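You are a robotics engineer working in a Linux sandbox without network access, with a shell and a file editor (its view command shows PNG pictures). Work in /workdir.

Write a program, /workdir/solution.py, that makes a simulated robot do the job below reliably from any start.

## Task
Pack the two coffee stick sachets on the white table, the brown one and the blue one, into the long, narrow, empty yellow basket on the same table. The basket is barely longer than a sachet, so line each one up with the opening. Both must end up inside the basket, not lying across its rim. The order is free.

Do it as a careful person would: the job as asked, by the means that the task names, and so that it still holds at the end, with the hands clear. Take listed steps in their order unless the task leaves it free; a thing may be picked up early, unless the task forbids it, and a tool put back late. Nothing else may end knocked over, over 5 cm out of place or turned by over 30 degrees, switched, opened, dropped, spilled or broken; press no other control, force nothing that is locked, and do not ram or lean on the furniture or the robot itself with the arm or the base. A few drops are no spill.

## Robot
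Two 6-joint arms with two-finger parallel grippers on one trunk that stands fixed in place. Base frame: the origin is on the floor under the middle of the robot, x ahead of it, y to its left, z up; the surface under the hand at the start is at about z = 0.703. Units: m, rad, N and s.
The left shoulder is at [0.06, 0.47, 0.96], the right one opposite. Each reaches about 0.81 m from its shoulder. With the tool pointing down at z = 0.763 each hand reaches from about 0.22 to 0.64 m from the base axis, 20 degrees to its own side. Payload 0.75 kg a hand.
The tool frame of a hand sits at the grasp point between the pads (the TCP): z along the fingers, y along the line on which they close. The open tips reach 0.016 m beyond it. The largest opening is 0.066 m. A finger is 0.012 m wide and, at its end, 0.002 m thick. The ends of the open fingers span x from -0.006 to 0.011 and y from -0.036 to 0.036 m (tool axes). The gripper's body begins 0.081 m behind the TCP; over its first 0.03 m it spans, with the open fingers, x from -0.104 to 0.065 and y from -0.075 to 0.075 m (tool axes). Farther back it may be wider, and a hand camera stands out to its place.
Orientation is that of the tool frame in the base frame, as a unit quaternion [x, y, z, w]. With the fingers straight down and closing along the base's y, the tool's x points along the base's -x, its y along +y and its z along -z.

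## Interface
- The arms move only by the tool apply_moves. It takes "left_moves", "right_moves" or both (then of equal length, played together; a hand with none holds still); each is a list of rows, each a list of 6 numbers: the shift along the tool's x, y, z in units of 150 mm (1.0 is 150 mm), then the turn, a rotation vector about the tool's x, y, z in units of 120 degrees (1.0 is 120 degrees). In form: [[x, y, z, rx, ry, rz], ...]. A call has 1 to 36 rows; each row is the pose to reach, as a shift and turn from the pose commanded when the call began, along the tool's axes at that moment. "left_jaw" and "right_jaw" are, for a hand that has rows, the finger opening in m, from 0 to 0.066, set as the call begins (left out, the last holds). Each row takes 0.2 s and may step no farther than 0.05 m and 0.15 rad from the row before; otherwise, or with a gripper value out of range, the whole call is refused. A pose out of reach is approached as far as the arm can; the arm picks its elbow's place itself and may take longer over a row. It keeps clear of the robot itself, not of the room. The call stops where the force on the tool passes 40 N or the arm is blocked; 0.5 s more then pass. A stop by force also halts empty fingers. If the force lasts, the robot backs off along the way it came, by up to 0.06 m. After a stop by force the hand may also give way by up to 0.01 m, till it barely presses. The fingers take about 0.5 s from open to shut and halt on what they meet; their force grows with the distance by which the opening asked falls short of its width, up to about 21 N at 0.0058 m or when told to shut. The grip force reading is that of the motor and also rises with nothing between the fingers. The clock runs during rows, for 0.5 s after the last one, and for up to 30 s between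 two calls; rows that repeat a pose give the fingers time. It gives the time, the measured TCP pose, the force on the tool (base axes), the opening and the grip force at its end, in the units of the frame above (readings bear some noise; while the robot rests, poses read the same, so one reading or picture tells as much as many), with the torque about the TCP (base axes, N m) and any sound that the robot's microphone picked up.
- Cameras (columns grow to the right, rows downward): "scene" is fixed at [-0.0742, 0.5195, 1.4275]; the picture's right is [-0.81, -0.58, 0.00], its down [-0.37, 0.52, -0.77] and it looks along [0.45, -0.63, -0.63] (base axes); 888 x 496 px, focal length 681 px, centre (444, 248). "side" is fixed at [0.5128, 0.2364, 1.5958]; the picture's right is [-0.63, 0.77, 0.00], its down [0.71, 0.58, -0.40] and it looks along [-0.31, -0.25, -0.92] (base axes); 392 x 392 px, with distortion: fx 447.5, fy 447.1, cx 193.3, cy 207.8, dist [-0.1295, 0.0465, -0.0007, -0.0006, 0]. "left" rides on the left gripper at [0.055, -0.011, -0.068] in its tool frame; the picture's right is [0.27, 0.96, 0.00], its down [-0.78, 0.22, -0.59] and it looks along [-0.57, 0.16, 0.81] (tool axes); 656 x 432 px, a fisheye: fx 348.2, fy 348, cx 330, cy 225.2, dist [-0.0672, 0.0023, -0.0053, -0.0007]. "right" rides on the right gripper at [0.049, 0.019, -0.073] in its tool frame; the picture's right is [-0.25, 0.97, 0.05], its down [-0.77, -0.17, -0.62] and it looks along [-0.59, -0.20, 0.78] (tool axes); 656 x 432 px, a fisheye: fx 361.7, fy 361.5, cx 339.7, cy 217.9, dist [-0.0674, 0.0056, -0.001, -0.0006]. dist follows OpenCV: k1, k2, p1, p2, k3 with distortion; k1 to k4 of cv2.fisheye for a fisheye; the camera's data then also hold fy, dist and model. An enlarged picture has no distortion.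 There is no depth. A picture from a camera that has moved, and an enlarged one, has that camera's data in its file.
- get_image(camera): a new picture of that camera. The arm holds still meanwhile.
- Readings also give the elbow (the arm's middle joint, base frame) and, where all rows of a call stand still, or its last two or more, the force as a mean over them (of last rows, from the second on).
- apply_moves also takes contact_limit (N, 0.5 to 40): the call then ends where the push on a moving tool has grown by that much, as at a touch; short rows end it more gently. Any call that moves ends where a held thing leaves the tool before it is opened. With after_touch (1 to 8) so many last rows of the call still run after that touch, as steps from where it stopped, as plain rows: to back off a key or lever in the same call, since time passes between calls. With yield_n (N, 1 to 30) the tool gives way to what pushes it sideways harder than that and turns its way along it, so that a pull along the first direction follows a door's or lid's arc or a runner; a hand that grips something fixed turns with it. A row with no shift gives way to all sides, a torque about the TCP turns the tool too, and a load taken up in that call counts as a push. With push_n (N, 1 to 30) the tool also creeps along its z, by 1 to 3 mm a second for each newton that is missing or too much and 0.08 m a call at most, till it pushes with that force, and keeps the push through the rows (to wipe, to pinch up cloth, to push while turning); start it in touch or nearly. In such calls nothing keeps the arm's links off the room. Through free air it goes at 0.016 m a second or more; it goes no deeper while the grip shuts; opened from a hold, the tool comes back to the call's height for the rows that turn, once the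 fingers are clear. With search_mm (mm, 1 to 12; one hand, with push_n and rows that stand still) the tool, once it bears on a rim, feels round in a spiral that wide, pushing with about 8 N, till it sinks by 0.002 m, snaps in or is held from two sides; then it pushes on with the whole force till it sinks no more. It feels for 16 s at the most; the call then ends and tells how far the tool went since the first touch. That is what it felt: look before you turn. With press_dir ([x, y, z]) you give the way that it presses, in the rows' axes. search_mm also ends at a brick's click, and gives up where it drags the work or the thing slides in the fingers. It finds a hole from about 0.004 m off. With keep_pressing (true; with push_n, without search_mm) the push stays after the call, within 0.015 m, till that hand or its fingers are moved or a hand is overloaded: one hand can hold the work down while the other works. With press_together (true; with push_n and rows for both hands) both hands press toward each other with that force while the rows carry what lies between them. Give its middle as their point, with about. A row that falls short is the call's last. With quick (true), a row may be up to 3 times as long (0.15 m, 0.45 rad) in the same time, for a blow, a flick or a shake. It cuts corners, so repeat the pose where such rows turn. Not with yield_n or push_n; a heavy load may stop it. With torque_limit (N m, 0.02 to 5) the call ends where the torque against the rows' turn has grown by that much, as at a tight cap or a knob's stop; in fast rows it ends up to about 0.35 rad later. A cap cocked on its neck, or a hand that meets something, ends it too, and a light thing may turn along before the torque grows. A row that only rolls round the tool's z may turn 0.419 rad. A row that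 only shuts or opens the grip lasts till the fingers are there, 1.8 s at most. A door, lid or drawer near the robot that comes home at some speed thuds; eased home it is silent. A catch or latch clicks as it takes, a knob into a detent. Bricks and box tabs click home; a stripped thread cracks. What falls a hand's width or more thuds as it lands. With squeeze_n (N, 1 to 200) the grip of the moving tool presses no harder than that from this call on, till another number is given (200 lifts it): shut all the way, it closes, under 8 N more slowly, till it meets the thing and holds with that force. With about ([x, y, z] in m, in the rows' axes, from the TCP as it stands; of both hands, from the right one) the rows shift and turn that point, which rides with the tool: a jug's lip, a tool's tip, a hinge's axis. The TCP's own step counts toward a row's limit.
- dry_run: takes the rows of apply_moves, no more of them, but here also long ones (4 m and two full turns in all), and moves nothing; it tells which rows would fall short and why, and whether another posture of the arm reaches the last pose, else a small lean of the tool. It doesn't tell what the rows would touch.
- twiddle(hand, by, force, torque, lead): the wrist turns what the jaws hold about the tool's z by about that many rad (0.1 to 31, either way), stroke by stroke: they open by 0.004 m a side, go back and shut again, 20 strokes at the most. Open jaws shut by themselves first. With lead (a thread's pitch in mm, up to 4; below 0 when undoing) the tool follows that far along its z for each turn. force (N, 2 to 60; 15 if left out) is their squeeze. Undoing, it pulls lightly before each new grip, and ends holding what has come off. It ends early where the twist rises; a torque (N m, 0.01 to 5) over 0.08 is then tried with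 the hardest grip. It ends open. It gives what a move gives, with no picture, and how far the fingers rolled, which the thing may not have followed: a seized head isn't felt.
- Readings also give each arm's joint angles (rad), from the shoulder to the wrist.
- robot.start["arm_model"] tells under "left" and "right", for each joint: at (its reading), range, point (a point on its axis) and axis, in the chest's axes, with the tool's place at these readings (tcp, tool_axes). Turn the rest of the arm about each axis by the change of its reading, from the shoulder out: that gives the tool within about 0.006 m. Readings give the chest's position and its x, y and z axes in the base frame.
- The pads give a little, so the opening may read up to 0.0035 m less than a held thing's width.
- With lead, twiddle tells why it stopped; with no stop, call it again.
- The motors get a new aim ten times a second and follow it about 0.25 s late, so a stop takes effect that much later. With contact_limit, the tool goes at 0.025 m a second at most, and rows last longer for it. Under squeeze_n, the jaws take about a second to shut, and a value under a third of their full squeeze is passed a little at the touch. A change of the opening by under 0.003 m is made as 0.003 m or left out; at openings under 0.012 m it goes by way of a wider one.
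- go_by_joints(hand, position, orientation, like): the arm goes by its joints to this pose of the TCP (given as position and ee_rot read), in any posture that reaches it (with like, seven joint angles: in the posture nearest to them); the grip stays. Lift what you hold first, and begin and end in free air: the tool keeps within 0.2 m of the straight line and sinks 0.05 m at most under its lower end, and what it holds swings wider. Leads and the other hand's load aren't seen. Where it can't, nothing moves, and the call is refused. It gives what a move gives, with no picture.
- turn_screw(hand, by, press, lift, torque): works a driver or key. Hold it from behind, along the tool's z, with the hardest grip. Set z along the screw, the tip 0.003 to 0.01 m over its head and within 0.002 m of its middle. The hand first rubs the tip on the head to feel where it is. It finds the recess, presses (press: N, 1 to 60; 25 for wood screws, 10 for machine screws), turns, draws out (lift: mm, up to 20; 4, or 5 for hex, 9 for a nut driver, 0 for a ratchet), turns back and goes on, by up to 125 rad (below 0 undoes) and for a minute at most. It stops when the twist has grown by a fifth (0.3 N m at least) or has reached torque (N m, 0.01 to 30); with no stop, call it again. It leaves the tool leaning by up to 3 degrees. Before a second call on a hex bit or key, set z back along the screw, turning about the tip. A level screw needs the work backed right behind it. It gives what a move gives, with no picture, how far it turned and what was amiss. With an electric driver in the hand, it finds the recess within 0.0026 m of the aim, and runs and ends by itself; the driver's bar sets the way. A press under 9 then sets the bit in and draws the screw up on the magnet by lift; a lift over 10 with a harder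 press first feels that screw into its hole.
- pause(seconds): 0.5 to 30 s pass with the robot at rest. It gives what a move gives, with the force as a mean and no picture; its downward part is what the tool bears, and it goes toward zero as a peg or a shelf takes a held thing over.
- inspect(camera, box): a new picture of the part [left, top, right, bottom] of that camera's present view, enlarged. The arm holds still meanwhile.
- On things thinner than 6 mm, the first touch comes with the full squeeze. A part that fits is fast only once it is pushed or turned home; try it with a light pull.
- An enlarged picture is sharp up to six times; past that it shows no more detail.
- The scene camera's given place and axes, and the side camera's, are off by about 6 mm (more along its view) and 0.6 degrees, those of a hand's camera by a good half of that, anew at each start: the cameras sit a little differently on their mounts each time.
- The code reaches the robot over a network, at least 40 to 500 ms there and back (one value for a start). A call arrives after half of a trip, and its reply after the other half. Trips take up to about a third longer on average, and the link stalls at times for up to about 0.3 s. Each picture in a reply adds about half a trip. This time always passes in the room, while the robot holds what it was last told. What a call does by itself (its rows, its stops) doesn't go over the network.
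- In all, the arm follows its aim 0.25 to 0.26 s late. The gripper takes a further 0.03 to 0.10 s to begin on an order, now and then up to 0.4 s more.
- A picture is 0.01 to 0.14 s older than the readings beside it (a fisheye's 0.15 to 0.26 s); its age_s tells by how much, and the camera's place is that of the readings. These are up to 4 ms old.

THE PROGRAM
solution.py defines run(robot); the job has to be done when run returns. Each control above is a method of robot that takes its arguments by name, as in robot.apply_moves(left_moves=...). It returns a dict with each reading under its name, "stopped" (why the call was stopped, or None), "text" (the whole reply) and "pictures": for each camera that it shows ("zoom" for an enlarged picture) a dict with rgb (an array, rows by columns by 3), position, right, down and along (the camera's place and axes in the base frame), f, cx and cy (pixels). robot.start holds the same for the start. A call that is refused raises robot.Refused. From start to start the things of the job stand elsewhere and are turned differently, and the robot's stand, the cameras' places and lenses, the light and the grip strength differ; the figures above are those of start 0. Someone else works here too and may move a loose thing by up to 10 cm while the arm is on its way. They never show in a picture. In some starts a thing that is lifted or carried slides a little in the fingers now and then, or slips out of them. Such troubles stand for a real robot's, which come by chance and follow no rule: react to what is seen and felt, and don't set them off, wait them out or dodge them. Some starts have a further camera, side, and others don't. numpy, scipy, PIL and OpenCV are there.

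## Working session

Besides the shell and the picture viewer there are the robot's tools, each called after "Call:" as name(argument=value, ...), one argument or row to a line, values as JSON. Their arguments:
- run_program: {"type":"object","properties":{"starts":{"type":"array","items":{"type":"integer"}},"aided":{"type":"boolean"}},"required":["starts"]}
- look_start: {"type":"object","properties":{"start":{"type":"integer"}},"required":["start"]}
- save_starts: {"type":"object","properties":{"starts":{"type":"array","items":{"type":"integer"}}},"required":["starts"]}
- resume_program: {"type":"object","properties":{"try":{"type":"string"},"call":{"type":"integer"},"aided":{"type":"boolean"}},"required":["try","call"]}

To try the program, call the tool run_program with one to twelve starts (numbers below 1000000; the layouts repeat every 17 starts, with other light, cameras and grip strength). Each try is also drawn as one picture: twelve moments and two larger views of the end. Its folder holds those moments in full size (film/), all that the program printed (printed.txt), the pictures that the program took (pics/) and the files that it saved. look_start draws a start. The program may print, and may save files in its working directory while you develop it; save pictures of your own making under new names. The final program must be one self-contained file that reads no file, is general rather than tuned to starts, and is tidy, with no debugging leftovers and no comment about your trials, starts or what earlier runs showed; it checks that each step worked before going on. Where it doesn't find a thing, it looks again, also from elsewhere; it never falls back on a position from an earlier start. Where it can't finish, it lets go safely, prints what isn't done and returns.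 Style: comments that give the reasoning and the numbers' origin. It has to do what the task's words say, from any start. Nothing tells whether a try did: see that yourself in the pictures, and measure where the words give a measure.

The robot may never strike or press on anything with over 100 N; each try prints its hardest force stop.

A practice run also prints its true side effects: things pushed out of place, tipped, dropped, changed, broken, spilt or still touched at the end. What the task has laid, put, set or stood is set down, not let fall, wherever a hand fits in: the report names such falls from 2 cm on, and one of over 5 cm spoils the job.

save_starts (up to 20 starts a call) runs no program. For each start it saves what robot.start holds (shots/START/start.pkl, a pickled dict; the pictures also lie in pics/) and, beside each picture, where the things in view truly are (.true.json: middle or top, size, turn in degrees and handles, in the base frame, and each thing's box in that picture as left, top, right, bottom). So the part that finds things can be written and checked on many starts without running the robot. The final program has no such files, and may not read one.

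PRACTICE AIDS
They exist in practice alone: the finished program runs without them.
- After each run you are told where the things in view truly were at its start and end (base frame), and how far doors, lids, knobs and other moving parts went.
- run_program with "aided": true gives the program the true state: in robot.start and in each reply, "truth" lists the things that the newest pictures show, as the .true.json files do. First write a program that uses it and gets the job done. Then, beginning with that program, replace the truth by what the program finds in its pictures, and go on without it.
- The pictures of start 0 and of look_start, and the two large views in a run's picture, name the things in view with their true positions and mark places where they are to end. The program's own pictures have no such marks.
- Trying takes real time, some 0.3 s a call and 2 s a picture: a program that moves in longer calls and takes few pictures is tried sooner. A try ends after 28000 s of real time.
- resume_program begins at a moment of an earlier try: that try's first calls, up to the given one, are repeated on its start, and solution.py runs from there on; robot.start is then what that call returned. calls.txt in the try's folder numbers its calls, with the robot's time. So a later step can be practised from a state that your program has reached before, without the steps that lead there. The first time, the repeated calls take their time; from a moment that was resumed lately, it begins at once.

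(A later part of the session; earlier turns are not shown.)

View /workdir/pics/m_51049b.png

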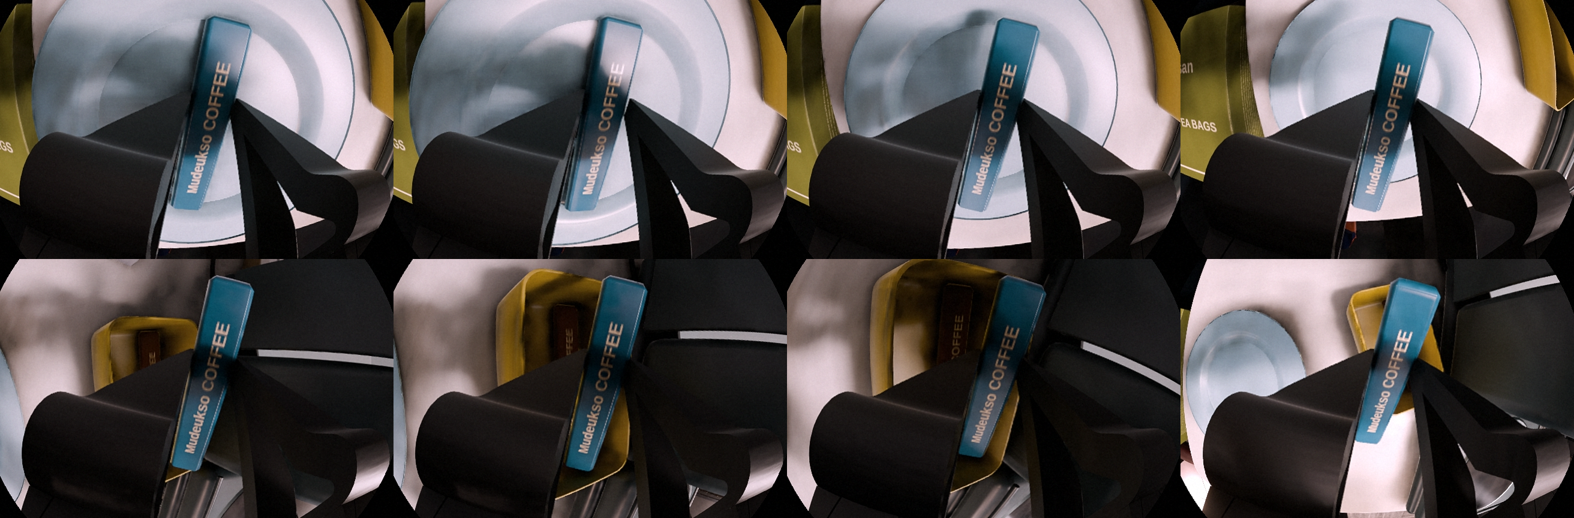

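Call:
run_program(
  starts=[51049,85000,85001,85002,85003,85004,85005,85006],
  aided=false,
)

```text
start 51049: the program ran to its end; ended at 152 s after 121 calls; force stops 0; side effects: none; picture: runs/032_start51049/film.png
truly, at the start (base frame, m): coffee stick middle [0.438, 0.096, 0.717], turned -101.0 degrees; yellow basket middle [0.505, -0.058, 0.73], turned -166.0 degrees; coffee stick middle [0.442, 0.117, 0.712], turned -101.0 degrees; green noodle cooker cook key middle [0.457, -0.177, 0.962], slid to -0.0 (shut 0.0, open 0.003); green noodle cooker water key middle [0.457, -0.232, 0.962], slid to -0.0 (shut 0.0, open 0.003); green noodle cooker stop key middle [0.457, -0.287, 0.962], slid to -0.0 (shut 0.0, open 0.003); green noodle cooker middle [0.477, -0.232, 0.831], turned -90.0 degrees; green noodle cooker tank middle [0.623, -0.232, 0.85], turned -90.0 degrees; blue plate middle [0.441, 0.115, 0.713], turned 169.0 degrees; bowl lid carton middle [0.711, 0.081, 1.075], turned 180.0 degrees; bag with spare napkins middle [0.67, 0.074, 1.277]; blackout curtain middle [0.43, 0.62, 1.229], its own corners [[0.87, 0.616, 0.052], [0.024, 0.62, 0.047], [-0.014, 0.62, 2.412], [0.833, 0.62, 2.419]], 1% lying open; napkin box middle [0.72, 0.081, 0.839], turned 180.0 degrees
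truly, at the end (base frame, m): coffee stick middle [0.509, -0.071, 0.71], turned -75.0 degrees; yellow basket middle [0.505, -0.056, 0.73], turned -166.0 degrees; coffee stick middle [0.51, -0.073, 0.717], turned -78.0 degrees; green noodle cooker water key middle [0.457, -0.232, 0.962], slid to -0.0 (shut 0.0, open 0.003); green noodle cooker stop key middle [0.457, -0.287, 0.962], slid to -0.0 (shut 0.0, open 0.003); green noodle cooker cook key middle [0.457, -0.177, 0.962], slid to -0.0 (shut 0.0, open 0.003); blue plate middle [0.441, 0.113, 0.713], turned 169.0 degrees; green noodle cooker middle [0.477, -0.232, 0.831], turned -90.0 degrees; kettle switch middle [0.484, -0.516, 0.976], turned to 0.0 degrees (shut 0.0, open 14.0); bowl lid carton middle [0.711, 0.081, 1.075], turned 180.0 degrees; napkin box middle [0.72, 0.081, 0.839], turned 180.0 degrees; electric kettle middle [0.559, -0.496, 1.029], turned -165.0 degrees; kettle lid middle [0.581, -0.491, 1.108], turned to -0.0 degrees (shut 0.0, open 82.0)
truly, parts that move: green noodle cooker cook key slides from 0 (shut) to 3 (open) mm: -0 at the start, -0 to -0 on the way, -0 at the end; green noodle cooker water key slides from 0 (shut) to 3 (open) mm: -0 at the start, -0 to -0 on the way, -0 at the end; green noodle cooker stop key slides from 0 (shut) to 3 (open) mm: -0 at the start, -0 to -0 on the way, -0 at the end; kettle switch turns from 0 (shut) to 14 (open) degrees: 0 at the start, 0 to 0 on the way, 0 at the end; kettle lid turns from 0 (shut) to 82 (open) degrees: -0 at the start, -0 to -0 on the way, -0 at the end
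Both sachets lie in the basket.

start 85000: the program ran to its end; ended at 139 s after 112 calls; force stops 0; side effects: none; picture: runs/032_start85000/film.png
truly, at the start (base frame, m): coffee stick middle [0.383, 0.123, 0.721], turned -80.0 degrees; yellow basket middle [0.366, -0.005, 0.731], turned -25.0 degrees; coffee stick middle [0.386, 0.151, 0.717], turned 148.0 degrees; green noodle cooker cook key middle [0.406, -0.132, 0.963], slid to -0.0 (shut 0.0, open 0.003); green noodle cooker stop key middle [0.408, -0.242, 0.963], slid to -0.0 (shut 0.0, open 0.003); green noodle cooker middle [0.427, -0.186, 0.831], turned -89.0 degrees; bowl lid carton middle [0.654, 0.13, 1.075], turned -179.0 degrees; green noodle cooker tank middle [0.573, -0.184, 0.85], turned -89.0 degrees; napkin box middle [0.664, 0.13, 0.843], turned -179.0 degrees; blue plate middle [0.388, 0.141, 0.712], turned -161.0 degrees; bag with spare napkins middle [0.615, 0.123, 1.273]; kettle switch middle [0.439, -0.471, 0.977], turned to 0.0 degrees (shut 0.0, open 14.0); paper cup carton middle [0.721, -0.189, 0.944], turned -89.0 degrees; electric kettle middle [0.515, -0.449, 1.03], turned -164.0 degrees; kettle base middle [0.539, -0.442, 0.95], turned -164.0 degrees; kettle lid middle [0.536, -0.443, 1.108], turned to -0.0 degrees (shut 0.0, open 82.0)
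truly, at the end (base frame, m): coffee stick middle [0.367, -0.005, 0.71], turned -115.0 degrees; yellow basket middle [0.366, -0.005, 0.731], turned -25.0 degrees; coffee stick middle [0.365, -0.009, 0.718], turned 65.0 degrees; green noodle cooker stop key middle [0.408, -0.242, 0.963], slid to -0.0 (shut 0.0, open 0.003); green noodle cooker water key middle [0.407, -0.187, 0.963], slid to -0.0 (shut 0.0, open 0.003); green noodle cooker cook key middle [0.406, -0.132, 0.963], slid to -0.0 (shut 0.0, open 0.003); blue plate middle [0.388, 0.141, 0.712], turned -162.0 degrees; bowl lid carton middle [0.654, 0.13, 1.075], turned -179.0 degrees; napkin box middle [0.664, 0.13, 0.843], turned -179.0 degrees; green noodle cooker middle [0.427, -0.186, 0.831], turned -89.0 degrees; electric kettle middle [0.515, -0.449, 1.03], turned -164.0 degrees; kettle lid middle [0.536, -0.443, 1.108], turned to -0.0 degrees (shut 0.0, open 82.0); bag with spare napkins middle [0.615, 0.123, 1.273]; kettle base middle [0.539, -0.442, 0.95], turned -164.0 degrees
truly, parts that move: green noodle cooker cook key slides from 0 (shut) to 3 (open) mm: -0 at the start, -0 to -0 on the way, -0 at the end; green noodle cooker stop key slides from 0 (shut) to 3 (open) mm: -0 at the start, -0 to -0 on the way, -0 at the end; kettle switch turns from 0 (shut) to 14 (open) degrees: 0 at the start, 0 to 0 on the way, 0 at the end; kettle lid turns from 0 (shut) to 82 (open) degrees: -0 at the start, -0 to -0 on the way, -0 at the end; green noodle cooker water key slides from 0 (shut) to 3 (open) mm: -0 at the start, -0 to -0 on the way, -0 at the end
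Both sachets lie in the basket.

start 85001: the program ran to its end; ended at 151 s after 116 calls; force stops 0; side effects: none; picture: runs/032_start85001/film.png
truly, at the start (base frame, m): coffee stick middle [0.42, 0.222, 0.721], turned 96.0 degrees; yellow basket middle [0.375, 0.01, 0.733], turned -171.0 degrees; coffee stick middle [0.427, 0.168, 0.721], turned 96.0 degrees; green noodle cooker cook key middle [0.476, -0.097, 0.961], slid to -0.0 (shut 0.0, open 0.003); green noodle cooker water key middle [0.482, -0.152, 0.961], slid to -0.0 (shut 0.0, open 0.003); green noodle cooker stop key middle [0.488, -0.207, 0.961], slid to -0.0 (shut 0.0, open 0.003); green noodle cooker middle [0.502, -0.15, 0.829], turned -84.0 degrees; blue plate middle [0.424, 0.195, 0.711], turned -174.0 degrees; green noodle cooker tank middle [0.647, -0.134, 0.849], turned -84.0 degrees; bowl lid carton middle [0.7, 0.186, 1.073], turned -174.0 degrees; napkin box middle [0.709, 0.187, 0.837], turned -174.0 degrees; bulk barley tea box middle [0.428, 0.459, 0.561], turned -84.0 degrees; blackout curtain middle [0.363, 0.691, 1.227], its own corners [[0.8, 0.736, 0.05], [-0.041, 0.647, 0.045], [-0.079, 0.643, 2.411], [0.763, 0.735, 2.417]], 1% lying open; kettle switch middle [0.539, -0.432, 0.975], turned to 0.0 degrees (shut 0.0, open 14.0)
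truly, at the end (base frame, m): coffee stick middle [0.374, -0.005, 0.718], turned 94.0 degrees; yellow basket middle [0.371, 0.014, 0.733], turned -173.0 degrees; coffee stick middle [0.373, -0.006, 0.709], turned 102.0 degrees; blue plate middle [0.424, 0.195, 0.711], turned -174.0 degrees; green noodle cooker stop key middle [0.488, -0.207, 0.961], slid to -0.0 (shut 0.0, open 0.003); green noodle cooker water key middle [0.482, -0.152, 0.961], slid to -0.0 (shut 0.0, open 0.003); green noodle cooker cook key middle [0.476, -0.097, 0.961], slid to -0.0 (shut 0.0, open 0.003); bowl lid carton middle [0.7, 0.186, 1.073], turned -174.0 degrees; kettle switch middle [0.539, -0.432, 0.975], turned to 0.0 degrees (shut 0.0, open 14.0); napkin box middle [0.709, 0.187, 0.837], turned -174.0 degrees; green noodle cooker middle [0.502, -0.15, 0.829], turned -84.0 degrees; black tea box middle [0.52, -0.53, 0.95], turned -160.0 degrees
truly, parts that move: green noodle cooker cook key slides from 0 (shut) to 3 (open) mm: -0 at the start, -0 to -0 on the way, -0 at the end; green noodle cooker water key slides from 0 (shut) to 3 (open) mm: -0 at the start, -0 to -0 on the way, -0 at the end; green noodle cooker stop key slides from 0 (shut) to 3 (open) mm: -0 at the start, -0 to -0 on the way, -0 at the end; kettle switch turns from 0 (shut) to 14 (open) degrees: 0 at the start, 0 to 0 on the way, 0 at the end
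Both sachets lie in the basket.

start 85002: the program ran to its end; ended at 168 s after 113 calls; force stops 0; side effects: none; picture: runs/032_start85002/film.png
truly, at the start (base frame, m): coffee stick middle [0.394, 0.073, 0.72], turned 93.0 degrees; yellow basket middle [0.402, -0.048, 0.732], turned -177.0 degrees; coffee stick middle [0.393, 0.127, 0.72], turned 93.0 degrees; green noodle cooker cook key middle [0.389, -0.179, 0.96], slid to -0.0 (shut 0.0, open 0.003); green noodle cooker water key middle [0.384, -0.234, 0.96], slid to -0.0 (shut 0.0, open 0.003); green noodle cooker stop key middle [0.38, -0.289, 0.96], slid to -0.0 (shut 0.0, open 0.003); green noodle cooker middle [0.404, -0.235, 0.829], turned -95.0 degrees; green noodle cooker tank middle [0.55, -0.247, 0.848], turned -95.0 degrees; bowl lid carton middle [0.662, 0.057, 1.1], turned 175.0 degrees; blue plate middle [0.394, 0.1, 0.71], turned -177.0 degrees; paper cup carton middle [0.696, -0.267, 0.965], turned -95.0 degrees; napkin box middle [0.672, 0.056, 0.853], turned 175.0 degrees; kettle switch middle [0.388, -0.519, 0.974], turned to 0.0 degrees (shut 0.0, open 14.0); electric kettle middle [0.465, -0.505, 1.027], turned -170.0 degrees; kettle lid middle [0.487, -0.502, 1.106], turned to -0.0 degrees (shut 0.0, open 82.0); kettle base middle [0.49, -0.501, 0.948], turned -170.0 degrees
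truly, at the end (base frame, m): coffee stick middle [0.401, -0.064, 0.709], turned 90.0 degrees; yellow basket middle [0.402, -0.044, 0.732], turned -178.0 degrees; coffee stick middle [0.402, -0.037, 0.716], turned 91.0 degrees; green noodle cooker stop key middle [0.38, -0.289, 0.96], slid to -0.0 (shut 0.0, open 0.003); green noodle cooker water key middle [0.384, -0.234, 0.96], slid to -0.0 (shut 0.0, open 0.003); green noodle cooker cook key middle [0.389, -0.179, 0.96], slid to -0.0 (shut 0.0, open 0.003); blue plate middle [0.394, 0.1, 0.71], turned -177.0 degrees; kettle switch middle [0.388, -0.519, 0.974], turned to 0.0 degrees (shut 0.0, open 14.0); green noodle cooker middle [0.404, -0.235, 0.829], turned -95.0 degrees; kettle lid middle [0.487, -0.502, 1.106], turned to -0.0 degrees (shut 0.0, open 82.0); electric kettle middle [0.465, -0.505, 1.027], turned -170.0 degrees; bowl lid carton middle [0.662, 0.057, 1.1], turned 175.0 degrees; kettle base middle [0.49, -0.501, 0.948], turned -170.0 degrees; napkin box middle [0.672, 0.056, 0.853], turned 175.0 degrees; black tea box middle [0.365, -0.612, 0.95], turned 169.0 degrees; green noodle cooker tank middle [0.55, -0.247, 0.848], turned -95.0 degrees
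truly, parts that move: green noodle cooker cook key slides from 0 (shut) to 3 (open) mm: -0 at the start, -0 to -0 on the way, -0 at the end; green noodle cooker water key slides from 0 (shut) to 3 (open) mm: -0 at the start, -0 to -0 on the way, -0 at the end; green noodle cooker stop key slides from 0 (shut) to 3 (open) mm: -0 at the start, -0 to -0 on the way, -0 at the end; kettle switch turns from 0 (shut) to 14 (open) degrees: 0 at the start, 0 to 0 on the way, 0 at the end; kettle lid turns from 0 (shut) to 82 (open) degrees: -0 at the start, -0 to -0 on the way, -0 at the end
Both sachets lie in the basket.

start 85003: the program ran to its end; ended at 143 s after 111 calls; force stops 0; side effects: none; picture: runs/032_start85003/film.png
truly, at the start (base frame, m): coffee stick middle [0.392, 0.131, 0.713], turned 74.0 degrees; yellow basket middle [0.399, -0.049, 0.725], turned 178.0 degrees; coffee stick middle [0.382, 0.089, 0.712], turned 79.0 degrees; green noodle cooker cook key middle [0.391, -0.161, 0.953], slid to -0.0 (shut 0.0, open 0.003); green noodle cooker water key middle [0.387, -0.216, 0.953], slid to -0.0 (shut 0.0, open 0.003); green noodle cooker stop key middle [0.383, -0.271, 0.953], slid to -0.0 (shut 0.0, open 0.003); blue plate middle [0.383, 0.105, 0.703], turned 164.0 degrees; bowl lid carton middle [0.662, 0.078, 1.088], turned 176.0 degrees; green noodle cooker middle [0.407, -0.217, 0.821], turned -94.0 degrees; napkin box middle [0.671, 0.078, 0.839], turned 176.0 degrees; green noodle cooker tank middle [0.553, -0.227, 0.84], turned -94.0 degrees; bag with spare napkins middle [0.621, 0.074, 1.294]
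truly, at the end (base frame, m): coffee stick middle [0.396, -0.065, 0.701], turned 87.0 degrees; yellow basket middle [0.397, -0.048, 0.725], turned 177.0 degrees; coffee stick middle [0.398, -0.069, 0.71], turned 91.0 degrees; green noodle cooker stop key middle [0.383, -0.271, 0.953], slid to -0.0 (shut 0.0, open 0.003); green noodle cooker water key middle [0.387, -0.216, 0.953], slid to -0.0 (shut 0.0, open 0.003); green noodle cooker cook key middle [0.391, -0.161, 0.953], slid to -0.0 (shut 0.0, open 0.003); blue plate middle [0.383, 0.106, 0.703], turned 164.0 degrees; green noodle cooker middle [0.407, -0.217, 0.821], turned -94.0 degrees; bowl lid carton middle [0.662, 0.078, 1.088], turned 176.0 degrees; kettle lid middle [0.493, -0.483, 1.098], turned to -0.0 degrees (shut 0.0, open 82.0); electric kettle middle [0.471, -0.486, 1.02], turned -169.0 degrees; napkin box middle [0.671, 0.078, 0.839], turned 176.0 degrees; kettle base middle [0.496, -0.482, 0.94], turned -169.0 degrees; black tea box middle [0.362, -0.599, 0.944], turned -172.0 degrees; green noodle cooker tank middle [0.553, -0.227, 0.84], turned -94.0 degrees
truly, parts that move: green noodle cooker cook key slides from 0 (shut) to 3 (open) mm: -0 at the start, -0 to -0 on the way, -0 at the end; green noodle cooker water key slides from 0 (shut) to 3 (open) mm: -0 at the start, -0 to -0 on the way, -0 at the end; green noodle cooker stop key slides from 0 (shut) to 3 (open) mm: -0 at the start, -0 to -0 on the way, -0 at the end; kettle switch turns from 0 (shut) to 14 (open) degrees: 0 at the start, 0 to 0 on the way, 0 at the end; kettle lid turns from 0 (shut) to 82 (open) degrees: -0 at the start, -0 to -0 on the way, -0 at the end
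Both sachets lie in the basket.

start 85004: the program ran to its end; ended at 149 s after 114 calls; force stops 0; side effects: none; picture: runs/032_start85004/film.png
truly, at the start (base frame, m): coffee stick middle [0.351, 0.205, 0.731], turned -66.0 degrees; yellow basket middle [0.44, 0.058, 0.738], turned 12.0 degrees; coffee stick middle [0.344, 0.209, 0.723], turned 130.0 degrees; green noodle cooker cook key middle [0.405, -0.095, 0.966], slid to -0.0 (shut 0.0, open 0.003); green noodle cooker water key middle [0.409, -0.15, 0.966], slid to -0.0 (shut 0.0, open 0.003); green noodle cooker stop key middle [0.413, -0.205, 0.966], slid to -0.0 (shut 0.0, open 0.003); green noodle cooker middle [0.429, -0.148, 0.834], turned -86.0 degrees; blue plate middle [0.346, 0.203, 0.717], turned -170.0 degrees; blackout curtain middle [0.32, 0.697, 1.232], its own corners [[0.759, 0.726, 0.055], [-0.085, 0.668, 0.05], [-0.123, 0.665, 2.416], [0.722, 0.726, 2.422]], 1% lying open; green noodle cooker tank middle [0.574, -0.138, 0.853], turned -86.0 degrees; bowl lid carton middle [0.639, 0.18, 1.101], turned -176.0 degrees; napkin box middle [0.648, 0.181, 0.852], turned -176.0 degrees; bulk barley tea box middle [0.334, 0.436, 0.565], turned -86.0 degrees
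truly, at the end (base frame, m): coffee stick middle [0.443, 0.056, 0.714], turned -79.0 degrees; yellow basket middle [0.441, 0.058, 0.738], turned 12.0 degrees; coffee stick middle [0.441, 0.057, 0.723], turned 102.0 degrees; green noodle cooker stop key middle [0.413, -0.205, 0.966], slid to -0.0 (shut 0.0, open 0.003); green noodle cooker water key middle [0.409, -0.15, 0.966], slid to -0.0 (shut 0.0, open 0.003); blue plate middle [0.346, 0.204, 0.717], turned -170.0 degrees; green noodle cooker cook key middle [0.405, -0.095, 0.966], slid to -0.0 (shut 0.0, open 0.003); kettle switch middle [0.456, -0.432, 0.98], turned to 0.0 degrees (shut 0.0, open 14.0); bowl lid carton middle [0.639, 0.18, 1.101], turned -176.0 degrees; napkin box middle [0.648, 0.181, 0.852], turned -176.0 degrees; electric kettle middle [0.53, -0.406, 1.033], turned -161.0 degrees; kettle lid middle [0.551, -0.399, 1.111], turned to -0.0 degrees (shut 0.0, open 82.0); green noodle cooker middle [0.429, -0.148, 0.834], turned -86.0 degrees; black tea box middle [0.457, -0.53, 0.956], turned -135.0 degrees; kettle base middle [0.554, -0.398, 0.953], turned -161.0 degrees; bag with spare napkins middle [0.599, 0.171, 1.307]
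truly, parts that move: green noodle cooker cook key slides from 0 (shut) to 3 (open) mm: -0 at the start, -0 to -0 on the way, -0 at the end; green noodle cooker water key slides from 0 (shut) to 3 (open) mm: -0 at the start, -0 to -0 on the way, -0 at the end; green noodle cooker stop key slides from 0 (shut) to 3 (open) mm: -0 at the start, -0 to -0 on the way, -0 at the end; kettle switch turns from 0 (shut) to 14 (open) degrees: 0 at the start, 0 to 0 on the way, 0 at the end; kettle lid turns from 0 (shut) to 82 (open) degrees: -0 at the start, -0 to -0 on the way, -0 at the end
Both sachets lie in the basket.

start 85005: the program ran to its end; ended at 195 s after 114 calls; force stops 0; side effects: none; picture: runs/032_start85005/film.png
truly, at the start (base frame, m): coffee stick middle [0.382, 0.171, 0.722], turned -109.0 degrees; yellow basket middle [0.365, -0.003, 0.731], turned 177.0 degrees; coffee stick middle [0.385, 0.191, 0.717], turned -113.0 degrees; green noodle cooker cook key middle [0.436, -0.132, 0.963], slid to -0.0 (shut 0.0, open 0.003); green noodle cooker water key middle [0.437, -0.187, 0.963], slid to -0.0 (shut 0.0, open 0.003); green noodle cooker stop key middle [0.439, -0.242, 0.963], slid to -0.0 (shut 0.0, open 0.003); green noodle cooker middle [0.457, -0.187, 0.831], turned -88.0 degrees; blue plate middle [0.383, 0.183, 0.713], turned 162.0 degrees; green noodle cooker tank middle [0.603, -0.183, 0.85], turned -88.0 degrees; blackout curtain middle [0.387, 0.663, 1.229], its own corners [[0.826, 0.672, 0.052], [-0.019, 0.652, 0.047], [-0.057, 0.651, 2.413], [0.79, 0.674, 2.419]], 1% lying open; bowl lid carton middle [0.681, 0.132, 1.113], turned -178.0 degrees
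truly, at the end (base frame, m): coffee stick middle [0.361, -0.012, 0.71], turned -88.0 degrees; yellow basket middle [0.362, -0.001, 0.731], turned 176.0 degrees; coffee stick middle [0.364, 0.016, 0.71], turned -92.0 degrees; green noodle cooker stop key middle [0.439, -0.242, 0.963], slid to -0.0 (shut 0.0, open 0.003); green noodle cooker water key middle [0.437, -0.187, 0.963], slid to -0.0 (shut 0.0, open 0.003); blue plate middle [0.382, 0.183, 0.713], turned 161.0 degrees; green noodle cooker cook key middle [0.436, -0.132, 0.963], slid to -0.0 (shut 0.0, open 0.003); kettle switch middle [0.472, -0.471, 0.977], turned to 0.0 degrees (shut 0.0, open 14.0); bowl lid carton middle [0.681, 0.132, 1.113], turned -178.0 degrees; green noodle cooker middle [0.457, -0.187, 0.831], turned -88.0 degrees; napkin box middle [0.692, 0.132, 0.858], turned -178.0 degrees; electric kettle middle [0.547, -0.449, 1.03], turned -163.0 degrees; kettle lid middle [0.569, -0.443, 1.108], turned to -0.0 degrees (shut 0.0, open 82.0); black tea box middle [0.468, -0.572, 0.953], turned -163.0 degrees; kettle base middle [0.572, -0.441, 0.95], turned -163.0 degrees
truly, parts that move: green noodle cooker cook key slides from 0 (shut) to 3 (open) mm: -0 at the start, -0 to -0 on the way, -0 at the end; green noodle cooker water key slides from 0 (shut) to 3 (open) mm: -0 at the start, -0 to -0 on the way, -0 at the end; green noodle cooker stop key slides from 0 (shut) to 3 (open) mm: -0 at the start, -0 to -0 on the way, -0 at the end; kettle switch turns from 0 (shut) to 14 (open) degrees: 0 at the start, 0 to 0 on the way, 0 at the end; kettle lid turns from 0 (shut) to 82 (open) degrees: -0 at the start, -0 to -0 on the way, -0 at the end
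Both sachets lie in the basket.

start 85006: the program ran to its end; ended at 126 s after 110 calls; force stops 0; side effects: none; picture: runs/032_start85006/film.png
truly, at the start (base frame, m): coffee stick middle [0.472, 0.144, 0.705], turned -87.0 degrees; yellow basket middle [0.441, -0.005, 0.721], turned -2.0 degrees; coffee stick middle [0.471, 0.165, 0.702], turned -88.0 degrees; green noodle cooker cook key middle [0.509, -0.117, 0.953], slid to -0.0 (shut 0.0, open 0.003); green noodle cooker water key middle [0.512, -0.172, 0.953], slid to -0.0 (shut 0.0, open 0.003); green noodle cooker stop key middle [0.515, -0.227, 0.953], slid to -0.0 (shut 0.0, open 0.003); green noodle cooker middle [0.532, -0.171, 0.822], turned -87.0 degrees; blue plate middle [0.471, 0.157, 0.704], turned -177.0 degrees; bowl lid carton middle [0.747, 0.154, 1.067], turned -177.0 degrees; green noodle cooker tank middle [0.677, -0.163, 0.841], turned -87.0 degrees; blackout curtain middle [0.437, 0.676, 1.22], its own corners [[0.875, 0.698, 0.042], [0.031, 0.653, 0.038], [-0.007, 0.651, 2.403], [0.839, 0.699, 2.41]], 1% lying open; bag with spare napkins middle [0.707, 0.145, 1.27]; napkin box middle [0.756, 0.154, 0.83], turned -177.0 degrees
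truly, at the end (base frame, m): coffee stick middle [0.441, -0.017, 0.701], turned -91.0 degrees; yellow basket middle [0.441, -0.001, 0.721], turned -3.0 degrees; coffee stick middle [0.442, -0.016, 0.708], turned -95.0 degrees; blue plate middle [0.471, 0.157, 0.704], turned -178.0 degrees; green noodle cooker stop key middle [0.515, -0.227, 0.953], slid to -0.0 (shut 0.0, open 0.003); green noodle cooker water key middle [0.512, -0.172, 0.953], slid to -0.0 (shut 0.0, open 0.003); green noodle cooker cook key middle [0.509, -0.117, 0.953], slid to -0.0 (shut 0.0, open 0.003); kettle switch middle [0.554, -0.455, 0.967], turned to 0.0 degrees (shut 0.0, open 14.0); bowl lid carton middle [0.747, 0.154, 1.067], turned -177.0 degrees
truly, parts that move: green noodle cooker cook key slides from 0 (shut) to 3 (open) mm: -0 at the start, -0 to -0 on the way, -0 at the end; green noodle cooker water key slides from 0 (shut) to 3 (open) mm: -0 at the start, -0 to -0 on the way, -0 at the end; green noodle cooker stop key slides from 0 (shut) to 3 (open) mm: -0 at the start, -0 to -0 on the way, -0 at the end; kettle switch turns from 0 (shut) to 14 (open) degrees: 0 at the start, 0 to 0 on the way, 0 at the end
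Both sachets lie in the basket.
```

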